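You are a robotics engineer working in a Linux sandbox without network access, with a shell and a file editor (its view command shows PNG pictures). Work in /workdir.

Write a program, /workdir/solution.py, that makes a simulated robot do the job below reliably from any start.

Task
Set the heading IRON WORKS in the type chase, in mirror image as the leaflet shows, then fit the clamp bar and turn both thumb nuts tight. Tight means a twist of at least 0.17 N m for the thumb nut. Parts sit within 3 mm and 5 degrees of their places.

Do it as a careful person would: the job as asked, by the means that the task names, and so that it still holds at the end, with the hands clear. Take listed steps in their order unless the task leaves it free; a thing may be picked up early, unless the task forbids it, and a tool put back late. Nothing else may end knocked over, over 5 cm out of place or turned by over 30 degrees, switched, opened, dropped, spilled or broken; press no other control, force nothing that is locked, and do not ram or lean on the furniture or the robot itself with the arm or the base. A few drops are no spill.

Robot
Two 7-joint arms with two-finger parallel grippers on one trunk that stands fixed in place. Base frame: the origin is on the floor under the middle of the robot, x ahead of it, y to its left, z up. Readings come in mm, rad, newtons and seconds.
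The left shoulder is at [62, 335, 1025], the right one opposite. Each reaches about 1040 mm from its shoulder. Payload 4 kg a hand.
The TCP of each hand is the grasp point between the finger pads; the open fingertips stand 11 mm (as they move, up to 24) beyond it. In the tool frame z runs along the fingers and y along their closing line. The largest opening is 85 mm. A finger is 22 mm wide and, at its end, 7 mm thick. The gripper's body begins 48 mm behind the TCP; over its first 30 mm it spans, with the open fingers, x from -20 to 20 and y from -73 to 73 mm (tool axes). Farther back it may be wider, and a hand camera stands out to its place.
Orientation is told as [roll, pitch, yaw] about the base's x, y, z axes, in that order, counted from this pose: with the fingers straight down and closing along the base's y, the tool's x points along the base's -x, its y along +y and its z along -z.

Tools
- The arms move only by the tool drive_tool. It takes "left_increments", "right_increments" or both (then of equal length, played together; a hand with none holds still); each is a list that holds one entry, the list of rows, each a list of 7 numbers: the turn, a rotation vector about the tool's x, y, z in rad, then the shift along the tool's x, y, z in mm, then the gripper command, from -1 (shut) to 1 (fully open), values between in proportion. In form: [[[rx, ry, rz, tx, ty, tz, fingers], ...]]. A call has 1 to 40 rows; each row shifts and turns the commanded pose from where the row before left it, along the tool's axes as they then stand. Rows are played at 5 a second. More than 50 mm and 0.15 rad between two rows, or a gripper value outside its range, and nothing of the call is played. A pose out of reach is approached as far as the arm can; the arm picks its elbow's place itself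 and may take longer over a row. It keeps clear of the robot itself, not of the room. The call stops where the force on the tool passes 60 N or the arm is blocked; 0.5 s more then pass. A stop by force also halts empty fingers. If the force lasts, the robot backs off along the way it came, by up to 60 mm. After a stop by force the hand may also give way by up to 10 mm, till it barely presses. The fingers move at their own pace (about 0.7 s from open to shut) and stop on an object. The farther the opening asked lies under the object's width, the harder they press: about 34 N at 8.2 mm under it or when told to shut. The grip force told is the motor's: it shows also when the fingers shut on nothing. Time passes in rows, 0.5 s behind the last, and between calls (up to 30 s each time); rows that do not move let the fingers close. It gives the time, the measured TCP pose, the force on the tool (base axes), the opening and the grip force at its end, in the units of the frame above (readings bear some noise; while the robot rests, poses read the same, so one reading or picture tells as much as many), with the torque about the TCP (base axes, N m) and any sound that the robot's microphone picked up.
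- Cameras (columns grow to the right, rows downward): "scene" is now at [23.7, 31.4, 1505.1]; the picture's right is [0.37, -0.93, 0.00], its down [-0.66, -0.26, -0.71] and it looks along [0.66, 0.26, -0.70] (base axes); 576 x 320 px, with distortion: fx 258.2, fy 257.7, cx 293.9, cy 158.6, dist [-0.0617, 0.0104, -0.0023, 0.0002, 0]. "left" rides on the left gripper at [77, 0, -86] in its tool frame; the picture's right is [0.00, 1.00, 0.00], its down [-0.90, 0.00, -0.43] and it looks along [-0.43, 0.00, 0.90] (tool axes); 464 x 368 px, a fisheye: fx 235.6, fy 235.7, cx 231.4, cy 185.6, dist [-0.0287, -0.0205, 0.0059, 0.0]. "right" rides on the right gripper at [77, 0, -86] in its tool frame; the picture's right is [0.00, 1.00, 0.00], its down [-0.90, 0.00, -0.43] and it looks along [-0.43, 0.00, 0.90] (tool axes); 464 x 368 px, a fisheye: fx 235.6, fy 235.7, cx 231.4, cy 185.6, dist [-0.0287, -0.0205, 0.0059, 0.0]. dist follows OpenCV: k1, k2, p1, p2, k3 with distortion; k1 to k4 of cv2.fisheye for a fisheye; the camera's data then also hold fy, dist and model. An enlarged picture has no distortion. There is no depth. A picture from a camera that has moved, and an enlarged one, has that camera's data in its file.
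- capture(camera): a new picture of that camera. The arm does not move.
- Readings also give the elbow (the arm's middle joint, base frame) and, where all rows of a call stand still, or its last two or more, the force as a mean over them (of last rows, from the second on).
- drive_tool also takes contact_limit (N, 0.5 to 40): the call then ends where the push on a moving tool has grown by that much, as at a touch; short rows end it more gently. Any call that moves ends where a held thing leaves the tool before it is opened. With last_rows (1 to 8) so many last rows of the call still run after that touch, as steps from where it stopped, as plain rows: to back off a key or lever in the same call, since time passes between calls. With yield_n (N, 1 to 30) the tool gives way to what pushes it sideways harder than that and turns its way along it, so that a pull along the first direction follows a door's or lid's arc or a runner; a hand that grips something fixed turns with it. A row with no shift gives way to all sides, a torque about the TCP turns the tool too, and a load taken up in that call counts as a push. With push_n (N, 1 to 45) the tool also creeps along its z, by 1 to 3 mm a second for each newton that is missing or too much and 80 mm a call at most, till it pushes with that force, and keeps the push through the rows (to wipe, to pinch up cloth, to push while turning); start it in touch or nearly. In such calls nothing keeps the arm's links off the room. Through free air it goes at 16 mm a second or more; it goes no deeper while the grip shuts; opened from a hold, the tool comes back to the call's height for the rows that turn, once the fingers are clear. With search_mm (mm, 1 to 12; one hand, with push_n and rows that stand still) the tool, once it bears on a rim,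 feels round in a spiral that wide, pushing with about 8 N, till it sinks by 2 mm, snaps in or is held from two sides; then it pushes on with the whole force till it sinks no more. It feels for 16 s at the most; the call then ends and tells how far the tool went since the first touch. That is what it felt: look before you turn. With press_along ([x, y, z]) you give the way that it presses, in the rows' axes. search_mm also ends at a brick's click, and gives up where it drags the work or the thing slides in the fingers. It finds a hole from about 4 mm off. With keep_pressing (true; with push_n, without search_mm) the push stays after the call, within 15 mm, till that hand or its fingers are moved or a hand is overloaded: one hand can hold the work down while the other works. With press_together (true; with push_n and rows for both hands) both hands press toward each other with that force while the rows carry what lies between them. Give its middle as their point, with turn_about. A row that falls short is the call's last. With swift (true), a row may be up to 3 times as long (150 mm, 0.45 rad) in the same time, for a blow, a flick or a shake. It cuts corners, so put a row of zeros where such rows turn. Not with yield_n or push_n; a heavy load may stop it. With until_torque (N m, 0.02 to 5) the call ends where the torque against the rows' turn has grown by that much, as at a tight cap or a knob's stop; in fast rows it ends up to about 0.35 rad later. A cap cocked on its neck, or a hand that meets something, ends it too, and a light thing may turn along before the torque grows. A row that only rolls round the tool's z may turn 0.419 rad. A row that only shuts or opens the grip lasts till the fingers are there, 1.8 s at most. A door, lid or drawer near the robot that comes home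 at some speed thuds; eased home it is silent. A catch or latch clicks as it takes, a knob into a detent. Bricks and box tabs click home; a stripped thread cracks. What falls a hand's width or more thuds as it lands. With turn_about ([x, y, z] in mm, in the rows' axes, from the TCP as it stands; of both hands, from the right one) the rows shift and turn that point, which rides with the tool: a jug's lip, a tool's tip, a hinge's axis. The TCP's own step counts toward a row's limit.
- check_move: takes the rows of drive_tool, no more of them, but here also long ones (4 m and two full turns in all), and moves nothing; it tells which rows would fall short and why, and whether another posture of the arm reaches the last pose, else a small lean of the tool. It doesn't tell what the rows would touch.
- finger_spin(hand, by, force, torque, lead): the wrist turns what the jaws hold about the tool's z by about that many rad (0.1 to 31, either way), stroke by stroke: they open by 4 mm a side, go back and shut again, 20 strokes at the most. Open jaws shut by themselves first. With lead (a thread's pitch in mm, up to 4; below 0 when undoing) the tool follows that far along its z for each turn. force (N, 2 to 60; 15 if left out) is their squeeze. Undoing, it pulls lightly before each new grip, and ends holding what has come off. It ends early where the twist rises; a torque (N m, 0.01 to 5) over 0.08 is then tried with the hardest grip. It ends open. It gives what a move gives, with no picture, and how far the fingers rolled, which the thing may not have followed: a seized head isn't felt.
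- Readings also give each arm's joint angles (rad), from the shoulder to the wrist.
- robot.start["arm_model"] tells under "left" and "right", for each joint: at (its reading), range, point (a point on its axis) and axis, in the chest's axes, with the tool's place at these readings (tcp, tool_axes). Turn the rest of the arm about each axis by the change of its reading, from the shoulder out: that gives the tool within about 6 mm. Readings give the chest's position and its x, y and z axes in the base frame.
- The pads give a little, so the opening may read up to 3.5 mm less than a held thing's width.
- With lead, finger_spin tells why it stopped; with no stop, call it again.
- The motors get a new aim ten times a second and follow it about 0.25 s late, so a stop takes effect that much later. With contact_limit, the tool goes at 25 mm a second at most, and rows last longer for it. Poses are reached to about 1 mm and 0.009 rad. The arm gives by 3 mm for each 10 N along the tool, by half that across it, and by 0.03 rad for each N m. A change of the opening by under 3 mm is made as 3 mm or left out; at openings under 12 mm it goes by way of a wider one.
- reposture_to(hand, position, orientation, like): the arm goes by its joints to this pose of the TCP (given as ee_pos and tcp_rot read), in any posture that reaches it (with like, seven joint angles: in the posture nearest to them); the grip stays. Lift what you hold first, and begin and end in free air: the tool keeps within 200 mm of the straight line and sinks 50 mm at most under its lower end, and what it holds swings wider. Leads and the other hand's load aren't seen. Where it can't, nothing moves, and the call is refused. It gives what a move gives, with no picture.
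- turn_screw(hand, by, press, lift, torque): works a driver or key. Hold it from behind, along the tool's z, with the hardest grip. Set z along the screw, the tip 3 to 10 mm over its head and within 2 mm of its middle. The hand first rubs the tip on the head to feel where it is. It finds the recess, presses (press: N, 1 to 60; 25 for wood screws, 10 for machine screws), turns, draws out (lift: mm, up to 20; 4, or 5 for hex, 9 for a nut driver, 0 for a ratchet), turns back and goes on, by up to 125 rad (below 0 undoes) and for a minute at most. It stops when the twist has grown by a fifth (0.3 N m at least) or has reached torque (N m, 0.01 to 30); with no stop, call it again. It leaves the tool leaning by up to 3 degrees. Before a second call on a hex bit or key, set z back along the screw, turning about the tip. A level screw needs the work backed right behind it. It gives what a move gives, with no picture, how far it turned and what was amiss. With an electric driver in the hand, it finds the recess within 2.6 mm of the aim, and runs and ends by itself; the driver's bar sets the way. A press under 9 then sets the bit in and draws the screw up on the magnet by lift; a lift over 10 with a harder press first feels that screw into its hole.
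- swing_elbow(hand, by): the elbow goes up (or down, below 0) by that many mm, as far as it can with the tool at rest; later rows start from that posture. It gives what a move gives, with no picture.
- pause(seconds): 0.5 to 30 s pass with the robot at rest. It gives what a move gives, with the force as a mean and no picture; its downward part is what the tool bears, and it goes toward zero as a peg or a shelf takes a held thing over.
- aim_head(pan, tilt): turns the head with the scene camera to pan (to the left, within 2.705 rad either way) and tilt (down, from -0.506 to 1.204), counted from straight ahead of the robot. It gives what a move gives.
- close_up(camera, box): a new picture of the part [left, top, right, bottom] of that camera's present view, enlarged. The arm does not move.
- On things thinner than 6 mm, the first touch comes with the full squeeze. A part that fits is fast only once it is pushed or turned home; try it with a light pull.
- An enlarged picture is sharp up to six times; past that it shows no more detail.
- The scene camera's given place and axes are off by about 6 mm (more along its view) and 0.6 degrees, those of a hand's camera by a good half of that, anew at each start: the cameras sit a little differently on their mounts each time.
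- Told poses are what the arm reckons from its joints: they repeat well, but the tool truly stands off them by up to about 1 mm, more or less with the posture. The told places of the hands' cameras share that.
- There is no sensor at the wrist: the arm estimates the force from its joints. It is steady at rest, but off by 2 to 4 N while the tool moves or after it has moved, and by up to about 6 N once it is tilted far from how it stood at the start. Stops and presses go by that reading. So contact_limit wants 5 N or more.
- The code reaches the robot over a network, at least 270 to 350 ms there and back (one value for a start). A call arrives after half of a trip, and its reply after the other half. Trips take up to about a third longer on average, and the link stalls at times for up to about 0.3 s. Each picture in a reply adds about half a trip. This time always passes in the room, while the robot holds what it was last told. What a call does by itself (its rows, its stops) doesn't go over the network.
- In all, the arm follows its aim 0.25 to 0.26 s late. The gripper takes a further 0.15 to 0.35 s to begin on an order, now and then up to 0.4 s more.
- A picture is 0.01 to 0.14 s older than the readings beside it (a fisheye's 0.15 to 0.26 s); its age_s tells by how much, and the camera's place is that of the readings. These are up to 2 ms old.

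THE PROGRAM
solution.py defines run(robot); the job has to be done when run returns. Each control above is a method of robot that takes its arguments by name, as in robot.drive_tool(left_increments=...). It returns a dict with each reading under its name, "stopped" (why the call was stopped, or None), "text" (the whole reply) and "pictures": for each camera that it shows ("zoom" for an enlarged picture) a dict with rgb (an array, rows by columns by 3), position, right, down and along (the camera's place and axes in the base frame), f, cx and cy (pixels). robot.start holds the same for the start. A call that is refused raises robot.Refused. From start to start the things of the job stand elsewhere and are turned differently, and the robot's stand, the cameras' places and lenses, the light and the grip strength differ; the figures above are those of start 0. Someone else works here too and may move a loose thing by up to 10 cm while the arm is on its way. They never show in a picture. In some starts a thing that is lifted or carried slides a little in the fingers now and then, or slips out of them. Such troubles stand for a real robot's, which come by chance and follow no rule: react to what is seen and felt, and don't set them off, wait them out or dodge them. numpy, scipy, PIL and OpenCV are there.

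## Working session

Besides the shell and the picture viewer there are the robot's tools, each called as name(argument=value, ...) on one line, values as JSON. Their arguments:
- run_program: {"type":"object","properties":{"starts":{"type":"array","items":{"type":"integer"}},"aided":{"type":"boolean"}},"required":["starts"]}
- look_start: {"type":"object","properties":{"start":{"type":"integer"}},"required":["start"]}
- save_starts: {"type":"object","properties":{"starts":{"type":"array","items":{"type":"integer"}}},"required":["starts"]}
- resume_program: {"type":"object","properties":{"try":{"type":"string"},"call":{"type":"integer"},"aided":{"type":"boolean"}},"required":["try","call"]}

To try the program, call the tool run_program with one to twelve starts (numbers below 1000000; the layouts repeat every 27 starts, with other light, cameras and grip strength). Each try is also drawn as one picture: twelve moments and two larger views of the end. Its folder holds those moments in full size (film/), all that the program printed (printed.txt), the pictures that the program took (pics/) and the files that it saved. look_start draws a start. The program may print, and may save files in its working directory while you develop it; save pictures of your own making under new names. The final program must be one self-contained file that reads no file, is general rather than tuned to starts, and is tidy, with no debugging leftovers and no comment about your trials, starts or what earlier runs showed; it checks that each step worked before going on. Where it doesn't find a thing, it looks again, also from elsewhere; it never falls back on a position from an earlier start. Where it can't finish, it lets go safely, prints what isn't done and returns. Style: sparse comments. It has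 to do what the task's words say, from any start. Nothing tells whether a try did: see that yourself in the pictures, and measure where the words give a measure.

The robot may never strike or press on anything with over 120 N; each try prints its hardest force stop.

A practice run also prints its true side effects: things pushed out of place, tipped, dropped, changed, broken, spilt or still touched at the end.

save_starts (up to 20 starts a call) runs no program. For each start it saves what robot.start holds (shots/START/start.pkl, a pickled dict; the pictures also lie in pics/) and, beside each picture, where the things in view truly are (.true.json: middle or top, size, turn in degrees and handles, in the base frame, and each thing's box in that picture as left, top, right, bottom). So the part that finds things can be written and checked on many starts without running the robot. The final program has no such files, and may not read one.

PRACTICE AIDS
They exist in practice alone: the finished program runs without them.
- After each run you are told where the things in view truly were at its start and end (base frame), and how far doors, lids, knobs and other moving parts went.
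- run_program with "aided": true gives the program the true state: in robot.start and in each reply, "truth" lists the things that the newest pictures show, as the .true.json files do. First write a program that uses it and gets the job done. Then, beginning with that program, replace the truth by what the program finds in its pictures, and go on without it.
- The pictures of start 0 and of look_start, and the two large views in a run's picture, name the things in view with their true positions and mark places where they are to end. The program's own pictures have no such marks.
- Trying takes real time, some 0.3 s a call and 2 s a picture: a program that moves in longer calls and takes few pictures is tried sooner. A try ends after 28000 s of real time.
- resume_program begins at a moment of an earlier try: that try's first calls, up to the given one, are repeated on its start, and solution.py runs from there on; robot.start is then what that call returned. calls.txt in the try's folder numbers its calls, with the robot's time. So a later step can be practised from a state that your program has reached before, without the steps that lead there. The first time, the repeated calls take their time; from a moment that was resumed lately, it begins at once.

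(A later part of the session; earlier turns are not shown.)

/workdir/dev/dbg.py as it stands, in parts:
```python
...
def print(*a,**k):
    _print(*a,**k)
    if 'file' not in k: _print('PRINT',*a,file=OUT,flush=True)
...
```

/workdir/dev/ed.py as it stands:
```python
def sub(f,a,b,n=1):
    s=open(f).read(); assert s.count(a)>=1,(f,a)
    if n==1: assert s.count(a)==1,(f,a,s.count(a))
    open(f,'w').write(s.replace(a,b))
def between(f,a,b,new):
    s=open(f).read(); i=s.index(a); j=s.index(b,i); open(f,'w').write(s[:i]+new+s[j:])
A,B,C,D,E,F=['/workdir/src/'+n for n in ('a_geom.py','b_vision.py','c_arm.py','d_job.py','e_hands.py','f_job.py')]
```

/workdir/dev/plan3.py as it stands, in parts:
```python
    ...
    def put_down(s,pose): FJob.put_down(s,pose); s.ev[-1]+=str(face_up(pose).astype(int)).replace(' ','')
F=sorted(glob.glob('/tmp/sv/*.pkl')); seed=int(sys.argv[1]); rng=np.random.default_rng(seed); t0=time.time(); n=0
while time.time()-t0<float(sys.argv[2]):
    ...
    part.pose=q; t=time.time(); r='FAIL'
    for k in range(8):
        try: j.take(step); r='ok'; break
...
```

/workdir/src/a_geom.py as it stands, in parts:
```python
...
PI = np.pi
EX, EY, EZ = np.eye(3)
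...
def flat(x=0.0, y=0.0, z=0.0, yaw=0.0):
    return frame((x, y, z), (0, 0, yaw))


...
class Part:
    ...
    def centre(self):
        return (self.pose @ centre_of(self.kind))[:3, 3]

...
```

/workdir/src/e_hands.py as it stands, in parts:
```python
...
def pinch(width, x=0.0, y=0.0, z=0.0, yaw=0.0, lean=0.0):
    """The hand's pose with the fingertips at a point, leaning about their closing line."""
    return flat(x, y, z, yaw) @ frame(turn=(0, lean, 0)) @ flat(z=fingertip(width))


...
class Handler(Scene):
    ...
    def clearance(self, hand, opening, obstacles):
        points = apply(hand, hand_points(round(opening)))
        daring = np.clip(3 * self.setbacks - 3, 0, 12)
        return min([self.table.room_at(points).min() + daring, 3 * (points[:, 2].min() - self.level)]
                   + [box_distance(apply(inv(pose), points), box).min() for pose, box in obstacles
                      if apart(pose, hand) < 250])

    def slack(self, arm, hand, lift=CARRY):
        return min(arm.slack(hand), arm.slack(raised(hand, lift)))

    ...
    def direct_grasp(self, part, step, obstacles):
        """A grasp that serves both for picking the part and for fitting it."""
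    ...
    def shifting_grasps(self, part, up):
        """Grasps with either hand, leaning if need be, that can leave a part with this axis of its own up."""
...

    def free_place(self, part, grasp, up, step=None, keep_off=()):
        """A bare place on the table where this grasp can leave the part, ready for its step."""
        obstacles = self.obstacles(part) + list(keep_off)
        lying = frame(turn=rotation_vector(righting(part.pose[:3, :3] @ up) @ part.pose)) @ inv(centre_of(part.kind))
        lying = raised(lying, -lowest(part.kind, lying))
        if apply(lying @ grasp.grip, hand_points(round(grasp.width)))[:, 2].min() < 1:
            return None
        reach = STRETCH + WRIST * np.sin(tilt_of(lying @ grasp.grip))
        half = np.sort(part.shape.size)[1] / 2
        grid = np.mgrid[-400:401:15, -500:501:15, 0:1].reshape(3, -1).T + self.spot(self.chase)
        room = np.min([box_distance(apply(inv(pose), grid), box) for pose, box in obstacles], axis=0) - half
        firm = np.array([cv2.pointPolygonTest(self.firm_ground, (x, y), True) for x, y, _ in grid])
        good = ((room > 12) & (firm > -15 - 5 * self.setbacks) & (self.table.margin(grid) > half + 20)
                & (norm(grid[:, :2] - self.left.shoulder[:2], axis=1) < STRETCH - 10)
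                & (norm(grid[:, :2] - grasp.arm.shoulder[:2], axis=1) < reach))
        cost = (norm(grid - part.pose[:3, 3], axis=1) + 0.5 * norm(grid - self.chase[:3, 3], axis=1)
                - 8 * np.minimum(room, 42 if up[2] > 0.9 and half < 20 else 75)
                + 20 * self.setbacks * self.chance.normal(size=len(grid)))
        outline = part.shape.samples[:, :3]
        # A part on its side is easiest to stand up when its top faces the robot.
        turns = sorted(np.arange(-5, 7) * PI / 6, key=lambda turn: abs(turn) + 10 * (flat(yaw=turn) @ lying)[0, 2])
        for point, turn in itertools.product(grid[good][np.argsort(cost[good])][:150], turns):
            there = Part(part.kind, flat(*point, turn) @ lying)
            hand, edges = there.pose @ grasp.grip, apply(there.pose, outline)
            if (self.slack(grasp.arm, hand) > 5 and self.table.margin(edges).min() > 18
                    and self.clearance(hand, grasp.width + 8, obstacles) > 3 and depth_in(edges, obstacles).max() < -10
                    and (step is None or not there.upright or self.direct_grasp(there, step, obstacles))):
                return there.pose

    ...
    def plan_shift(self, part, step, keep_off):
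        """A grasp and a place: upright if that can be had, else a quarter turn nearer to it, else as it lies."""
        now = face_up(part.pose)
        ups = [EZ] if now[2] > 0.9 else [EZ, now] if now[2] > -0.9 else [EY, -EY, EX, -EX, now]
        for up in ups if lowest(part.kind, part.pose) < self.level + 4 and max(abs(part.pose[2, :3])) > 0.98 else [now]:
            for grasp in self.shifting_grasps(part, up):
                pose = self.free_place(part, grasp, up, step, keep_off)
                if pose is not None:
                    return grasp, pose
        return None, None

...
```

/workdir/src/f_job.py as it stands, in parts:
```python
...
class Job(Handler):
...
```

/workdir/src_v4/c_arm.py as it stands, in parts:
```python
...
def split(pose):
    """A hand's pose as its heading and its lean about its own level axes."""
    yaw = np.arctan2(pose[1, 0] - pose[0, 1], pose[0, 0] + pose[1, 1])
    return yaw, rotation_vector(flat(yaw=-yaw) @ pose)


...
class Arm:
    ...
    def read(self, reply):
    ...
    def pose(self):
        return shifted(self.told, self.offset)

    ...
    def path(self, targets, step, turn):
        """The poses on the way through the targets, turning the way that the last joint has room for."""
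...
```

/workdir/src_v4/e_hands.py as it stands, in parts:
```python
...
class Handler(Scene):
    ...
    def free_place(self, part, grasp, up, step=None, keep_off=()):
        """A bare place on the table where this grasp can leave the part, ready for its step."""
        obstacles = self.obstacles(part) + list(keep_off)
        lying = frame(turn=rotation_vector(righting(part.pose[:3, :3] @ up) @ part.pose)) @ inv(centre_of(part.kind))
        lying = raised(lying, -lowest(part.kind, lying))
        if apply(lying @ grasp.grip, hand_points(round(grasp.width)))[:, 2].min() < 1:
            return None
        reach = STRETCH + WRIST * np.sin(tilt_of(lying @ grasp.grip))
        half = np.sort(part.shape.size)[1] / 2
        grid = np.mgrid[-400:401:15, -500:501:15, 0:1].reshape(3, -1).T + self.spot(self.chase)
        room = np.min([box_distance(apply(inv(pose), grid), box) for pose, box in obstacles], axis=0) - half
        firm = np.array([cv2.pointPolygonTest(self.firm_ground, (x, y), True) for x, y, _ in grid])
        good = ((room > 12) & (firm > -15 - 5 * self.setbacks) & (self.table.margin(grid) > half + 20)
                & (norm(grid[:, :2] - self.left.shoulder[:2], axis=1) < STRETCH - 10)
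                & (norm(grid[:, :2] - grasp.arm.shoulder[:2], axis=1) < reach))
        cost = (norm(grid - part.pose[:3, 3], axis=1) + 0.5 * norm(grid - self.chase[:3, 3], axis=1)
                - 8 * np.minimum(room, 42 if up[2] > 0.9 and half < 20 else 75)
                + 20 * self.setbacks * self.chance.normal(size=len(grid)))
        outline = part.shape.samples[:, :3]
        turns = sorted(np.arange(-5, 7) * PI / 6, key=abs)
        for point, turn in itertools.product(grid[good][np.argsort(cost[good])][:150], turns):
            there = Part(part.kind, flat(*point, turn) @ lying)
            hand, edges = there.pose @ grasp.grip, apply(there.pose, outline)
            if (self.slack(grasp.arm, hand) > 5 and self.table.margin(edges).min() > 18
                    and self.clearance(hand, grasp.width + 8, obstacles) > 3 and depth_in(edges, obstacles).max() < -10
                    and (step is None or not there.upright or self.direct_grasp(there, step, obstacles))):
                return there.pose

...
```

```bash
cd /workdir && python - <<'E'
s=open('dev/plan3.py').read()
s=s.replace("F=sorted(glob","""    def plan_shift(s,part,step,keep):
        r=Job.plan_shift(s,part,step,keep)
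        if os.environ.get('V') and not part.upright and len(s.ev) in (1,2):
            g=s.shifting_grasps(part,EZ); o=s.obstacles; s.obstacles=lambda but=None:[]; g2=s.shifting_grasps(part,EZ); del s.obstacles
            print('   ',part.kind,part.centre.round(),'top',part.pose[:3,2].round(1),'grasps',len(g),'w/o obstacles',len(g2),'placeable',sum(s.free_place(part,q,EZ,step) is not None for q in g),[round(float(split(part.pose@q.grip)[1][1]),1) for q in g[:6]])
        return r
F=sorted(glob""").replace("for k in range(8):","for k in range(int(os.environ.get('K',8))):")
open('dev/plan3.py','w').write(s)
E
export OMP_NUM_THREADS=1 OPENBLAS_NUM_THREADS=1; (V=1 K=1 timeout 400 python dev/plan3.py 1 100 > /tmp/o1 2>&1 & V=1 K=1 timeout 400 python dev/plan3.py 2 100 > /tmp/o2 2>&1; wait); cat /tmp/o1 /tmp/o2 | grep -B2 FAIL | cut -c1-150 | head -50
```

```text
    nut [557. 119. 752.] top [-1.  -0.1  0. ] grasps 0 w/o obstacles 0 placeable 0 []
    nut [557. 119. 752.] top [-1.  -0.1  0. ] grasps 0 w/o obstacles 0 placeable 0 []
FAIL start132 nut [ 0 -1  0] [633. 104.] nutL0.0[0-10] nutL0.0[0-10] nutL0.0[0-10] nutL0.0[0-10] nutL0.0[0-10] nutL0.0[0-10] nutL0.0[0-10] nutL0.0[0-1
--
    I [576. 362. 747.] top [-0.9  0.5  0. ] grasps 0 w/o obstacles 0 placeable 0 []
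    I [576. 362. 747.] top [-1.  0.  0.] grasps 0 w/o obstacles 0 placeable 0 []
FAIL start126 I [1 0 0] [619. 272.] IL1.6[100] IL-1.6[100] IL-1.6[100] IL-1.6[100] IL-1.6[100] IL-1.6[100] IL-1.6[100] IL-1.6[100] T:it could not 5
--
    O [595. 473. 755.] top [-1. -0. -0.] grasps 0 w/o obstacles 0 placeable 0 []
    O [595. 473. 755.] top [-1. -0.  0.] grasps 0 w/o obstacles 0 placeable 0 []
FAIL start114 O [0 1 0] [672. 449.] OL0.0[010] OL-1.6[010] OL-1.6[010] OL0.0[010] OL0.0[010] OL0.0[010] OL0.0[010] OL0.0[010] T:it could not 7
    I [602. 407. 746.] top [-0.9  0.5 -0. ] grasps 0 w/o obstacles 0 placeable 0 []
    I [602. 407. 746.] top [-1. -0.  0.] grasps 0 w/o obstacles 0 placeable 0 []
FAIL start110 I [1 0 0] [623. 376.] IL1.6[100] IL-1.6[100] IL0.0[100] IL0.0[100] IL0.0[100] IL0.0[100] IL0.0[100] IL0.0[100] T:it could not 5
--
    spacer [606. 407. 751.] top [-1.   0.1  0. ] grasps 0 w/o obstacles 0 placeable 0 []
    spacer [606. 407. 751.] top [-1.   0.1  0. ] grasps 0 w/o obstacles 0 placeable 0 []
FAIL start126 spacer [1 0 0] [647. 362.] spaL-1.6[100] spaL-1.6[100] spaL0.0[100] spaL0.0[100] spaL0.0[100] spaL0.0[100] spaL0.0[100] spaL0.0[100] T:i
--
    nut [682.  -6. 752.] top [-0.8  0.6  0. ] grasps 0 w/o obstacles 0 placeable 0 []
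    nut [682.  -6. 752.] top [-1.   0.2 -0. ] grasps 0 w/o obstacles 0 placeable 0 []
FAIL start124 nut [1 0 0] [701. -12.] nutL-0.0[100] nutL0.0[100] nutL0.0[100] nutL0.0[100] nutL0.0[100] nutL0.0[100] nutL0.0[100] nutL0.0[100] T:it  7
    I [602. 407. 746.] top [-0.8 -0.6 -0. ] grasps 0 w/o obstacles 0 placeable 0 []
    I [602. 407. 746.] top [-1.  -0.2 -0. ] grasps 0 w/o obstacles 0 placeable 0 []
FAIL start110 I [1 0 0] [615. 369.] IL1.6[100] IL-1.6[100] IL-1.6[100] IL-1.6[100] IL-1.6[100] IL0.0[100] IL0.0[100] IL0.0[100] T:it could not 8
--
    nut [550. 218. 752.] top [-1.   0.3  0. ] grasps 0 w/o obstacles 0 placeable 0 []
    nut [550. 218. 752.] top [-1.   0.3 -0. ] grasps 0 w/o obstacles 0 placeable 0 []
FAIL start114 nut [1 0 0] [603. 203.] nutL0.0[100] nutL0.0[100] nutL0.0[100] nutL0.0[100] nutL0.0[100] nutL0.0[100] nutL0.0[100] nutL0.0[100] T:it c 7
    I [638. 488. 746.] top [-1.   0.1  0. ] grasps 0 w/o obstacles 0 placeable 0 []
    I [638. 488. 746.] top [-1.   0.1  0. ] grasps 0 w/o obstacles 0 placeable 0 []
FAIL start112 I [1 0 0] [691. 454.] IL0.0[100] IL-1.6[100] IL-1.6[100] IL-1.6[100] IL-1.6[100] IL-1.6[100] IL-1.6[100] IL-1.6[100] T:it could not 8
--
    I [768. 373. 747.] top [-0.9  0.5  0. ] grasps 0 w/o obstacles 0 placeable 0 []
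    I [768. 373. 747.] top [-0.9  0.5 -0. ] grasps 0 w/o obstacles 0 placeable 0 []
FAIL start127 I [1 0 0] [738. 386.] IL1.6[100] IL1.6[100] IL1.6[100] IL1.6[100] IL1.6[100] IL1.6[100] IL1.6[100] IL1.6[100] T:it could not 6
--
    S [602. 374. 750.] top [-0.7  0.7 -0. ] grasps 0 w/o obstacles 0 placeable 0 []
    S [602. 374. 750.] top [-0.7  0.7 -0. ] grasps 0 w/o obstacles 0 placeable 0 []
FAIL start132 S [1 0 0] [587. 379.] SL1.6[100] SL1.6[100] SL1.6[100] SL0.0[100] SL-1.6[100] SL-1.6[100] SL0.0[100] SL0.0[100] T:it could not 10
    I [602. 407. 746.] top [-1.  0.  0.] grasps 0 w/o obstacles 0 placeable 0 []
    I [602. 407. 746.] top [-1.  0.  0.] grasps 0 w/o obstacles 0 placeable 0 []
FAIL start110 I [-1  0  0] [588. 379.] IL-1.6[-100] IL-0.0[-100] IL-0.0[-100] IL-0.0[-100] IL-0.0[-100] IL-0.0[-100] IL-0.0[-100] IL-0.0[-100] T:it c 
    I [761. 400. 746.] top [ 0.3 -1.  -0. ] grasps 0 w/o obstacles 0 placeable 0 []
    I [761. 400. 746.] top [-1.  -0.3 -0. ] grasps 0 w/o obstacles 0 placeable 0 []
FAIL start117 I [ 0  0 -1] [737. 399.] IL-2.3[100] IL0.0[100] IL-1.3[100] IL-1.3[100] IL-1.3[100] IL-1.3[100] IL-1.3[100] IL-1.3[100] T:it could not 1
    R [684. 454. 751.] top [-1.   0.1  0. ] grasps 0 w/o obstacles 0 placeable 0 []
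    R [699. 454. 751.] top [-1.   0.1  0. ] grasps 0 w/o obstacles 0 placeable 0 []
FAIL start129 R [-1  0  0] [622. 462.] RL-0.0[-100] RL-1.6[-100] RL-0.0[-100] RL-0.0[-100] RL-0.0[-100] RL-0.0[-100] RL-0.0[-100] RL-0.0[-100] T:it c 
    I [749. 464. 747.] top [ 0.7 -0.7 -0. ] grasps 0 w/o obstacles 0 placeable 0 []
```

```bash
cd /workdir && python - <<'E'
import sys; sys.path.insert(0,'dev')
from ed import *
between(E,'        # A part on its side is easiest','        for point, turn in itertools.product(grid','''        turns = sorted(np.arange(-5, 7) * PI / 6, key=abs)
''')
sub(E,'''(step is None or not there.upright or self.direct_grasp(there, step, obstacles))):''','''(step is None or self.direct_grasp(there, step, obstacles) or self.can_right(there, obstacles))):''')
sub(E,'''    def free_place(self''','''    def can_right(self, part, obstacles):
        """Whether a part lies on its side, with room for a hand to lean over its top."""
        top = part.pose[:3, 2]
        hands = [flat(*part.centre[:2], self.level + 10, np.arctan2(top[1], top[0]) + turn) @ pinch(30, lean=lean)
                 for turn, lean in ((0, 0.9), (PI, -0.7))]
        return abs(top[2]) < 0.1 and any(self.slack(arm, hand) > 8 and self.clearance(hand, 42, obstacles) > 4
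                                         for arm in (self.left, self.right) for hand in hands)

    def free_place(self''')
sub(E,"self.free_place(part, grasp, up, step, keep_off)","self.free_place(part, grasp, up, step if up[2] > -0.9 else None, keep_off)")
E
export OMP_NUM_THREADS=1 OPENBLAS_NUM_THREADS=1; (V=1 K=1 timeout 400 python dev/plan3.py 1 200 > /tmp/o1 2>&1 & V=1 K=1 timeout 400 python dev/plan3.py 2 200 > /tmp/o2 2>&1; wait); cat /tmp/o1 /tmp/o2 | grep -c "^ok"; cat /tmp/o1 /tmp/o2 | grep -B1 "FAIL\|rror" | cut -c1-150 | head -40
```

```text
177
    nut [557. 134. 752.] top [ 0.6 -0.8  0. ] grasps 0 w/o obstacles 0 placeable 0 []
FAIL start132 nut [ 0 -1  0] [633. 104.] nutL0.0[0-10] nutL0.0[0-10] nutL0.0[0-10] nutL0.0[0-10] nutL0.0[0-10] nutL0.0[0-10] nutL0.0[0-10] nutL0.0[0-1
--
    nut [682.  -6. 752.] top [0.2 1.  0. ] grasps 0 w/o obstacles 0 placeable 0 []
FAIL start124 nut [1 0 0] [701. -12.] nutL-0.0[100] nutL-0.0[100] nutL-0.0[100] nutL-0.0[100] nutL-0.0[100] nutL-0.0[100] nutL-0.0[100] nutL-0.0[100 7
--
    nut [550. 218. 752.] top [-1.   0.3 -0. ] grasps 0 w/o obstacles 0 placeable 0 []
FAIL start114 nut [1 0 0] [603. 203.] nutL0.0[100] nutL0.0[100] nutL0.0[100] nutL0.0[100] nutL0.0[100] nutL0.0[100] nutL0.0[100] nutL0.0[100] T:it c 6
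--
    nut [714.  64. 752.] top [-0.9  0.4  0. ] grasps 0 w/o obstacles 0 placeable 0 []
FAIL start129 nut [0 1 0] [764. 102.] nutL0.0[010] nutL0.0[010] nutL0.0[010] nutL0.0[010] nutL0.0[010] nutL0.0[010] nutL0.0[010] nutL0.0[010] T:it c 5
--
    nut [584. 344. 752.] top [0.6 0.8 0. ] grasps 0 w/o obstacles 0 placeable 0 []
FAIL start108 nut [0 1 0] [637. 373.] nutL0.0[010] nutL0.0[010] nutL0.0[010] nutL0.0[010] nutL0.0[010] nutL0.0[010] nutL0.0[010] nutL0.0[010] T:it c 5
--
    nut [667.  54. 752.] top [-0.8  0.6 -0. ] grasps 0 w/o obstacles 0 placeable 0 []
FAIL start124 nut [-1  0  0] [708.  98.] nutL-0.0[-100] nutL-0.0[-100] nutL-0.0[-100] nutL-0.0[-100] nutL-0.0[-100] nutL-0.0[-100] nutL-0.0[-100] nutL
--
    nut [682.  -6. 752.] top [-0.9  0.4  0. ] grasps 0 w/o obstacles 0 placeable 0 []
FAIL start124 nut [0 1 0] [708. -32.] nutL-1.4[010] nutL0.0[010] nutL0.0[010] nutL0.0[010] nutL0.0[010] nutL0.0[010] nutL0.0[010] nutL0.0[010] T:it  8
--
    nut [563. 204. 752.] top [0.1 1.  0. ] grasps 0 w/o obstacles 0 placeable 0 []
FAIL start130 nut [ 0 -1  0] [613. 208.] nutL-0.0[0-10] nutL-0.0[0-10] nutL-0.0[0-10] nutL-0.0[0-10] nutL-0.0[0-10] nutL-0.0[0-10] nutL-0.0[0-10] nutL
--
    nut [557. 134. 752.] top [ 0.4 -0.9  0. ] grasps 0 w/o obstacles 0 placeable 0 []
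FAIL start132 nut [0 1 0] [636.  91.] nutL0.0[010] nutL0.0[010] nutL0.0[010] nutL0.0[010] nutL0.0[010] nutL0.0[010] nutL0.0[010] nutL0.0[010] T:it c 7
--
    nut [674.  74. 752.] top [-0.6 -0.8  0. ] grasps 0 w/o obstacles 0 placeable 0 []
FAIL start108 nut [1 0 0] [671. 136.] nutL1.6[100] nutL0.0[100] nutL0.0[100] nutL0.0[100] nutL0.0[100] nutL0.0[100] nutL0.0[100] nutL0.0[100] T:it c 7
--
    nut [714.  64. 752.] top [-1.   0.3  0. ] grasps 0 w/o obstacles 0 placeable 0 []
FAIL start129 nut [-1  0  0] [808. 142.] nutL-1.3[-100] nutL-0.0[-100] nutL-0.0[-100] nutL-0.0[-100] nutL-0.0[-100] nutL-0.0[-100] nutL-0.0[-100] nutL
--
    nut [563. 174. 752.] top [0.3 1.  0. ] grasps 0 w/o obstacles 0 placeable 0 []
FAIL start130 nut [-1  0  0] [553. 180.] nutL-0.0[-100] nutL-0.0[-100] nutL-0.0[-100] nutL-0.0[-100] nutL-0.0[-100] nutL-0.0[-100] nutL-0.0[-100] nutL
--
    nut [648.  88. 752.] top [0.3 1.  0. ] grasps 0 w/o obstacles 0 placeable 0 []
FAIL start127 nut [1 0 0] [638. 128.] nutL-0.0[100] nutL-0.0[100] nutL-0.0[100] nutL-0.0[100] nutL-0.0[100] nutL-0.0[100] nutL-0.0[100] nutL-0.0[100 5
--
    nut [713. 369. 752.] top [-0.2 -1.   0. ] grasps 0 w/o obstacles 0 placeable 0 []
```

```bash
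cd /workdir; ls; ls src dev; wc -l src/*.py; cat src/e_hands.py
```

```text
dev
pics
runs
shots
solution.py
src
src_v1
src_v2
src_v3
src_v4
start0
summ.py
summ.txt
v.png
v2.png
dev:
build.py
cache.py
dbg.py
drop.py
ed.py
fcases.py
ffall.py
final.py
fitchase.py
fview.py
geo.py
jlog.py
load.py
m2.py
m3.py
m4.py
meas.py
mont.py
plan.py
plan2.py
plan3.py
sum.sh
t1.py
t2.py
t3.py
tcal.py
tcal2.py
tcal3.py
tfind.py
thold.py
tmeas.py
tsurvey.py
ttrack.py
x1.py
x2.py
xlib.py
xr.py

src:
a_geom.py
b_vision.py
c_arm.py
d_job.py
e_hands.py
f_job.py
   324 src/a_geom.py
   618 src/b_vision.py
   159 src/c_arm.py
   295 src/d_job.py
   337 src/e_hands.py
   343 src/f_job.py
  2076 total
# ---------------------------------------------------------------- picking and placing

class Grasp:
    """A way to hold a part. grip is the hand's pose in the part's frame."""

    def __init__(self, arm, grip, width, spare):
        self.arm, self.grip, self.width, self.spare = arm, grip, width, spare


def pinch(width, x=0.0, y=0.0, z=0.0, yaw=0.0, lean=0.0):
    """The hand's pose with the fingertips at a point, leaning about their closing line."""
    return flat(x, y, z, yaw) @ frame(turn=(0, lean, 0)) @ flat(z=fingertip(width))


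def pad_share(length, height, x, z, lean):
    """How much of a face the pads cover with their tips at (x, z) from its middle, as a share of a full grip."""
    u, v = np.meshgrid(np.linspace(-0.47, 0.47, 15) * length - x, np.linspace(-0.47, 0.47, 15) * height - z)
    covered = (abs(u * np.cos(lean) - v * np.sin(lean)) < 11) & (u * np.sin(lean) + v * np.cos(lean) > 0)
    return min(1.0, covered.mean() * length * height / (min(length, 22) * min(height, 13)))


class Handler(Scene):
    """Moves parts about."""

    def __init__(self, robot):
        super().__init__(robot)
        self.grasp = None
        self.lost, self.disturbed = [], False
        self.chance = np.random.default_rng(0)

    def clearance(self, hand, opening, obstacles):
        points = apply(hand, hand_points(round(opening)))
        daring = np.clip(3 * self.setbacks - 3, 0, 12)
        return min([self.table.room_at(points).min() + daring, 3 * (points[:, 2].min() - self.level)]
                   + [box_distance(apply(inv(pose), points), box).min() for pose, box in obstacles
                      if apart(pose, hand) < 250])

    def slack(self, arm, hand, lift=CARRY):
        return min(arm.slack(hand), arm.slack(raised(hand, lift)))

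    def fitting_grips(self, step, chase):
        """The width that the left hand spans to put a part in its place, and the grips that are in reach."""
        place = chase @ step.place
        if step.kind == "nut":
            width, grips = 24, [pinch(24, z=2.5, yaw=self.left.bearing(place[:3, 3]) + PI - yaw_of(place))]
        elif step.kind == "bar":
            width, grips = 46, [pinch(46, 0, 6, 5.5, yaw) for yaw in (PI / 2, -PI / 2)]
        else:
            half = SHAPES[step.kind].size[0] / 2
            back = max(0.0, 12.5 - half) if step.place[0, 3] + half < WALL - 1 else 0.0
            width, grips = 30, [pinch(30, -back, 0, 11.7, yaw) for yaw in (0, PI)]
        return width, [grip for grip in grips if self.slack(self.left, place @ grip, CARRY - FLOOR) > 0
                       and self.room(place @ grip, width + 6) > 0]

    def workable(self, part, options, obstacles, most=12):
        """Of (cost, arm, grip, width), the grasps that are in reach and have room, best first."""
        rated = []
        for cost, arm, grip, width in sorted(options, key=lambda option: option[0]):
            hand = part.pose @ grip
            slack = self.slack(arm, hand)
            for spare in (12.0, 7.0) if slack > 0 else ():
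                room = self.clearance(hand, width + spare, obstacles)
                if room > 1.5 and self.clearance(hand, width, obstacles) > 0.5:
                    cost += self.chance.normal() * min(self.setbacks, 3) - min(room, 6) - min(slack, 30) / 15
                    rated.append((cost - 0.4 * spare, Grasp(arm, grip, width, spare)))
                    break
            if len(rated) >= 5 * most:
                break
        return [grasp for _, grasp in sorted(rated, key=lambda pair: pair[0])[:most]]

    def direct_grasp(self, part, step, obstacles):
        """A grasp that serves both for picking the part and for fitting it."""
        if not part.upright:
            return None
        arm, options = self.left, []
        width, grips = self.fitting_grips(step, self.chase)
        for grip, turn in itertools.product(grips, np.arange(0, 2 * PI - 0.01, part.shape.period)):
            swing = arm.twist(part.pose @ flat(yaw=turn) @ grip) - arm.twist(self.chase @ step.place @ grip)
            options.append((0.5 * abs(swing), arm, flat(yaw=turn) @ grip, width))
        return next(iter(self.workable(part, options, obstacles, 4)), None)

    def shifting_grasps(self, part, up):
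        """Grasps with either hand, leaning if need be, that can leave a part with this axis of its own up."""
        in_chase = inv(self.chase) @ part.pose
        if (self.on_chase(part) and part.shape.size[1] == 30 and part.upright and in_chase[2, 3] < FLOOR + 3
                and abs(in_chase[1, 0]) < 0.1):
            place = flat(*in_chase[:3, 3])
            width, grips = self.fitting_grips(Step(part.kind, place, part.kind), self.chase)
            return [Grasp(self.left, inv(in_chase) @ place @ grip, width, 4.0) for grip in grips]
        rest = centre_of(part.kind) @ inv(righting(face_up(part.pose)))
        size = abs(part.shape.size @ rest[:3, :3])
        round_sided = part.kind == "nut" and abs(rest[2, 2]) > 0.9
        lying = raised(righting(up), -lowest(part.kind, righting(up)))
        options = []
        for turn in np.arange(0, 2 * PI - 0.01, PI / 8 if round_sided else PI / 2):
            axes = rest @ flat(yaw=turn)
            length, width, height = size if abs(np.cos(turn)) > 0.5 else size[[1, 0, 2]]
            if width > 60 or abs(axes[:3, 1] @ up) > 0.1:
                continue
            face = (length, height)
            if part.kind == "nut" and width > 20:
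                face = (6, height) if round_sided else (length, 6)
            rolls = {0.0, 0.1, -0.1, -round(np.arcsin((part.pose @ axes)[2, 1]), 1)}
            offsets = (-30, -15, 0, 15, 30) if part.kind == "bar" else (-6, -3, 0, 3, 6)
            depths = np.maximum(height / 2 - np.array([16, 13, 10, 7, 4]), 2 - height / 2)
            for lean, x, depth in itertools.product(np.arange(-10, 11) / 10, offsets, set(depths)):
                z = depth + 11 * abs(np.sin(lean))
                share = pad_share(*face, x, z, lean)
                for roll in rolls if share > 0.3 and z > height / 2 - 14 else ():
                    grip = axes @ frame(turn=(roll, 0, 0)) @ pinch(width, x, 0, z, 0, lean)
                    hand, landing = part.pose @ grip, lying @ grip
                    tilts = tilt_of(hand), tilt_of(landing)
                    if (max(tilts) < 1.01 and abs(hand[2, 1]) < 0.6
                            and apply(landing, hand_points(round(width)))[:, 2].min() > 1.1):
                        cost = (6 * sum(tilts) + 25 * abs(roll) + 15 * abs(hand[2, 1]) - 8 * share
                                + 6 * abs(x) / max(length, 20))
                        options += [(cost + 2 * (arm is not self.active), arm, grip, width)
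                                    for arm in (self.left, self.right)]
        return self.workable(part, options, self.obstacles(part))

    def can_right(self, part, obstacles):
        """Whether a part lies on its side, with room for a hand to lean over its top."""
        top = part.pose[:3, 2]
        hands = [flat(*part.centre[:2], self.level + 10, np.arctan2(top[1], top[0]) + turn) @ pinch(30, lean=lean)
                 for turn, lean in ((0, 0.9), (PI, -0.7))]
        return abs(top[2]) < 0.1 and any(self.slack(arm, hand) > 8 and self.clearance(hand, 42, obstacles) > 4
                                         for arm in (self.left, self.right) for hand in hands)

    def free_place(self, part, grasp, up, step=None, keep_off=()):
        """A bare place on the table where this grasp can leave the part, ready for its step."""
        obstacles = self.obstacles(part) + list(keep_off)
        lying = frame(turn=rotation_vector(righting(part.pose[:3, :3] @ up) @ part.pose)) @ inv(centre_of(part.kind))
        lying = raised(lying, -lowest(part.kind, lying))
        if apply(lying @ grasp.grip, hand_points(round(grasp.width)))[:, 2].min() < 1:
            return None
        reach = STRETCH + WRIST * np.sin(tilt_of(lying @ grasp.grip))
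        half = np.sort(part.shape.size)[1] / 2
        grid = np.mgrid[-400:401:15, -500:501:15, 0:1].reshape(3, -1).T + self.spot(self.chase)
        room = np.min([box_distance(apply(inv(pose), grid), box) for pose, box in obstacles], axis=0) - half
        firm = np.array([cv2.pointPolygonTest(self.firm_ground, (x, y), True) for x, y, _ in grid])
        good = ((room > 12) & (firm > -15 - 5 * self.setbacks) & (self.table.margin(grid) > half + 20)
                & (norm(grid[:, :2] - self.left.shoulder[:2], axis=1) < STRETCH - 10)
                & (norm(grid[:, :2] - grasp.arm.shoulder[:2], axis=1) < reach))
        cost = (norm(grid - part.pose[:3, 3], axis=1) + 0.5 * norm(grid - self.chase[:3, 3], axis=1)
                - 8 * np.minimum(room, 42 if up[2] > 0.9 and half < 20 else 75)
                + 20 * self.setbacks * self.chance.normal(size=len(grid)))
        outline = part.shape.samples[:, :3]
        turns = sorted(np.arange(-5, 7) * PI / 6, key=abs)
        for point, turn in itertools.product(grid[good][np.argsort(cost[good])][:150], turns):
            there = Part(part.kind, flat(*point, turn) @ lying)
            hand, edges = there.pose @ grasp.grip, apply(there.pose, outline)
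            if (self.slack(grasp.arm, hand) > 5 and self.table.margin(edges).min() > 18
                    and self.clearance(hand, grasp.width + 8, obstacles) > 3 and depth_in(edges, obstacles).max() < -10
                    and (step is None or self.direct_grasp(there, step, obstacles) or self.can_right(there, obstacles))):
                return there.pose

    def lose(self, part):
        """Notes that a part lies about there, in no known pose."""
        self.lost.append(part)
        self.disturbed |= apart(part.pose, self.chase) < 200

    def pick(self, part, grasp):
        arm, hand = grasp.arm, part.pose @ grasp.grip
        arm.gap = grasp.width + grasp.spare
        if norm(rotation_vector(inv(hand) @ arm.aim)) > 0.15 or apart(hand, arm.aim) > 6:
            self.go(arm, raised(hand, HOVER), arm.gap)
        arm.move(raised(hand, 26), settle=1)
        blocked = arm.drive(hand, contact_limit=8) and arm.pose[2, 3] > hand[2, 3] + 2
        if not blocked:
            arm.fingers(grasp.width - 10)
        if part in self.loose:
            self.loose.remove(part)
        if blocked or not -2.5 < arm.opening - grasp.width < (2.5 if part.upright else 7):
            arm.fingers(grasp.width + grasp.spare)
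            self.lose(part)
            raise Trouble("the fingers met something on the way down" if blocked else "the fingers did not close on it")
        miss = inv(hand) @ arm.pose
        grasp.grip = grasp.grip @ frame(miss[:3, 3] * [1, 0, 1], rotation_vector(miss) * EY)
        self.held, self.grasp = part, grasp

    def bear(self, *poses, **options):
        """Takes the held part through these poses of its own; returns why the arm stopped short, or None."""
        arm, part = self.grasp.arm, self.held
        stopped = arm.drive(*[pose @ self.grasp.grip for pose in poses], **options)
        part.pose = arm.pose @ inv(self.grasp.grip)
        if arm.opening < self.grasp.width - 4 or "left the tool" in (stopped or ""):
            self.held = None
            self.lose(part)
            arm.fingers(self.grasp.width + 4)
            self.rise(arm, 90)
            raise Trouble("it slipped out of the fingers")
        return stopped

    def aloft(self, pose):
        """A pose of the held part, at the height where it and the hand pass over everything."""
        hand = apply(pose @ self.grasp.grip, hand_points(round(self.grasp.width)))
        return raised(pose, self.level + CARRY - min(lowest(self.held.kind, pose), hand[:, 2].min()))

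    def route(self, start, end):
        """The held part's way, which goes round the chase and not over it where that is not much longer."""
        arm, grip = self.grasp.arm, self.grasp.grip
        radius = norm(self.held.shape.size[:2]) / 2
        x, y = SHAPES["chase"].size[:2] / 2 + radius + 5
        abreast = np.clip(apply(inv(self.chase), end[:3, 3])[0], -x, x)
        points = apply(self.chase, [(a, b, 0) for a in (-x, abreast, x) for b in (-y, y)])
        stops = [shifted(end, (point - end[:3, 3]) * [1, 1, 0]) for point in points]
        stops = [stop for stop in stops if arm.slack(stop @ grip) > 0 and self.room(stop @ grip) > 5]
        weight = 12 if self.held.kind == "bar" else 2.5

        def cost(way):
            total = 10.0 * len(way)
            for a, b in itertools.pairwise(way):
                line = apply(inv(self.chase), np.linspace(a[:3, 3], b[:3, 3], 25)) * [1, 1, 0]
                over = box_distance(line, ((RAIL_END + radius / 2, -55, 0), (100, 55, 0))) < radius - 5
                total += apart(a, b) * (1 + weight * over.mean())
            return total

        return min(([start, *via, end] for n in range(3) for via in itertools.permutations(stops, n)), key=cost)

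    def carry(self, pose):
        """Takes the held part to above a pose."""
        arm, grip = self.grasp.arm, self.grasp.grip
        way = self.route(self.aloft(arm.aim @ inv(grip)), self.aloft(pose))
        way = [hand @ inv(grip) for hand in self.clear_way(arm, *[stop @ grip for stop in way])]
        if self.bear(*way, step=28.0) or not arm.arrived():
            raise Trouble("the arm did not get there with it")

    def release(self, spare):
        self.grasp.arm.fingers(self.grasp.arm.opening + spare)
        part, self.held = self.held, None
        return part

    def put_down(self, pose):
        arm = self.grasp.arm
        self.carry(pose)
        self.bear(raised(pose, 16), settle=0)
        self.bear(raised(pose, -0.5), contact_limit=6)
        settled = self.held.pose[2, 3] < pose[2, 3] + 3 and abs(arm.opening - self.grasp.width) < 2
        part = self.release(8.0)
        part.pose, part.score = pose, 0.6
        if settled and part.upright:
            self.loose.append(part)
        else:
            self.lose(part)
        self.rise(arm)

    def plan_shift(self, part, step, keep_off):
        """A grasp and a place: upright if that can be had, else a quarter turn nearer to it, else as it lies."""
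        now = face_up(part.pose)
        ups = [EZ] if now[2] > 0.9 else [EZ, now] if now[2] > -0.9 else [EY, -EY, EX, -EX, now]
        for up in ups if lowest(part.kind, part.pose) < self.level + 4 and max(abs(part.pose[2, :3])) > 0.98 else [now]:
            for grasp in self.shifting_grasps(part, up):
                pose = self.free_place(part, grasp, up, step if up[2] > -0.9 else None, keep_off)
                if pose is not None:
                    return grasp, pose
        return None, None

    def shift(self, part, step=None, keep_off=(), depth=0):
        """Moves a part to a free place on the table, or else a neighbour that is in the way of that."""
        grasp, pose = self.plan_shift(part, step, keep_off)
        if grasp is None:
            near = [other for other in self.loose
                    if other is not part and other.kind in NEEDED and apart(other.pose, part.pose) < 90]
            if near and not depth:
                return self.shift(min(near, key=lambda other: apart(other.pose, part.pose)), None,
                                  [(flat(*self.spot(part.pose)), ((-60, -60, 0), (60, 60, 20)))], 1)
            self.loose.remove(part)
            self.lose(part)
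            if self.setbacks:
                self.shove(part)
            raise Trouble("the fingers have no room to grip it")
        if not self.recheck(part, grasp):
            return self.seek(part.kind, part.pose)
        self.pick(part, grasp)
        self.put_down(pose)

    def shove(self, part):
        """Pushes a part a little way with the shut fingers."""
        obstacles, outline = self.obstacles(), apply(part.pose, part.shape.samples[:, :3])
        yaw = yaw_of(part.pose @ inv(righting(face_up(part.pose))))
        plans = []
        for arm, quarter, turn, lean, share in itertools.product(
                (self.left, self.right), range(4), (0, PI), (0, 0.4, -0.4), (0.2, 0.5, 0.75)):
            heading = flat(*part.centre[:2], outline[:, 2].min(), yaw + quarter * PI / 2)
            way, local = 30 * heading[:3, 0], apply(inv(heading), outline)
            back = local[:, 0].min() - 15 - 10 * abs(lean)
            hand = heading @ pinch(0, back, 0, share * local[:, 2].max() + 11 * abs(lean), turn, lean)
            if (min(self.slack(arm, hand), arm.slack(shifted(hand, way))) > 0
                    and self.table.margin(outline + way).min() > 10
                    and self.clearance(hand, 0, obstacles + [part.solid]) > 1.5
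                    and self.clearance(shifted(hand, way), 0, obstacles) > 0.5):
                cost = (max(-15, depth_in(outline + way, obstacles).max()) + 0.2 * norm(part.centre + way - arm.shoulder)
                        + 5 * share + 5 * abs(lean) + self.setbacks * self.chance.normal())
                plans.append((cost, arm, hand, way))
        for _, arm, hand, way in sorted(plans, key=lambda plan: plan[0])[:1]:
            self.go(arm, raised(hand, HOVER), 0)
            if not arm.drive(hand, contact_limit=8):
                arm.drive(shifted(hand, way), contact_limit=12, step=3.0)
                arm.drive(shifted(arm.pose, -0.1 * way), settle=0)
                part.pose = shifted(part.pose, 0.8 * way)
            self.rise(arm, 90)

    def take(self, step):
        """Gets a part for this step into the left hand, held as the step needs it."""
        checked = None
        for _ in range(8):
            self.find_lost()
            parts = sorted((p for p in self.loose if p.kind == step.kind), key=lambda p: (p is not checked, -p.score))
            plans = ((part, self.direct_grasp(part, step, self.obstacles(part))) for part in parts)
            part, grasp = next((plan for plan in plans if plan[1]), (None, None))
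            if not parts:
                self.seek(step.kind)
            elif grasp is None:
                self.shift(parts[0], step)
            elif part is checked:
                self.pick(part, grasp)
                return self.match_turn(step)
            elif self.recheck(part, grasp):
                checked = part
            else:
                self.seek(step.kind, part.pose)
        raise Trouble("it could not be picked up")

    def match_turn(self, step):
        """Counts a symmetric part as turned so that the grip on it is one that can fit it."""
        part, grasp = self.held, self.grasp
        grips = self.fitting_grips(step, self.chase)[1]
        turns = [flat(yaw=turn) for turn in np.arange(0, 2 * PI - 0.01, part.shape.period)]
        turn = min(turns, key=lambda turn: min(norm(turn @ grasp.grip - grip) for grip in grips))
        part.pose, grasp.grip = part.pose @ inv(turn), turn @ grasp.grip

    def find_lost(self):
        while self.lost:
            self.seek(self.lost[0].kind, self.lost[0].pose)
            self.lost.pop(0)
```

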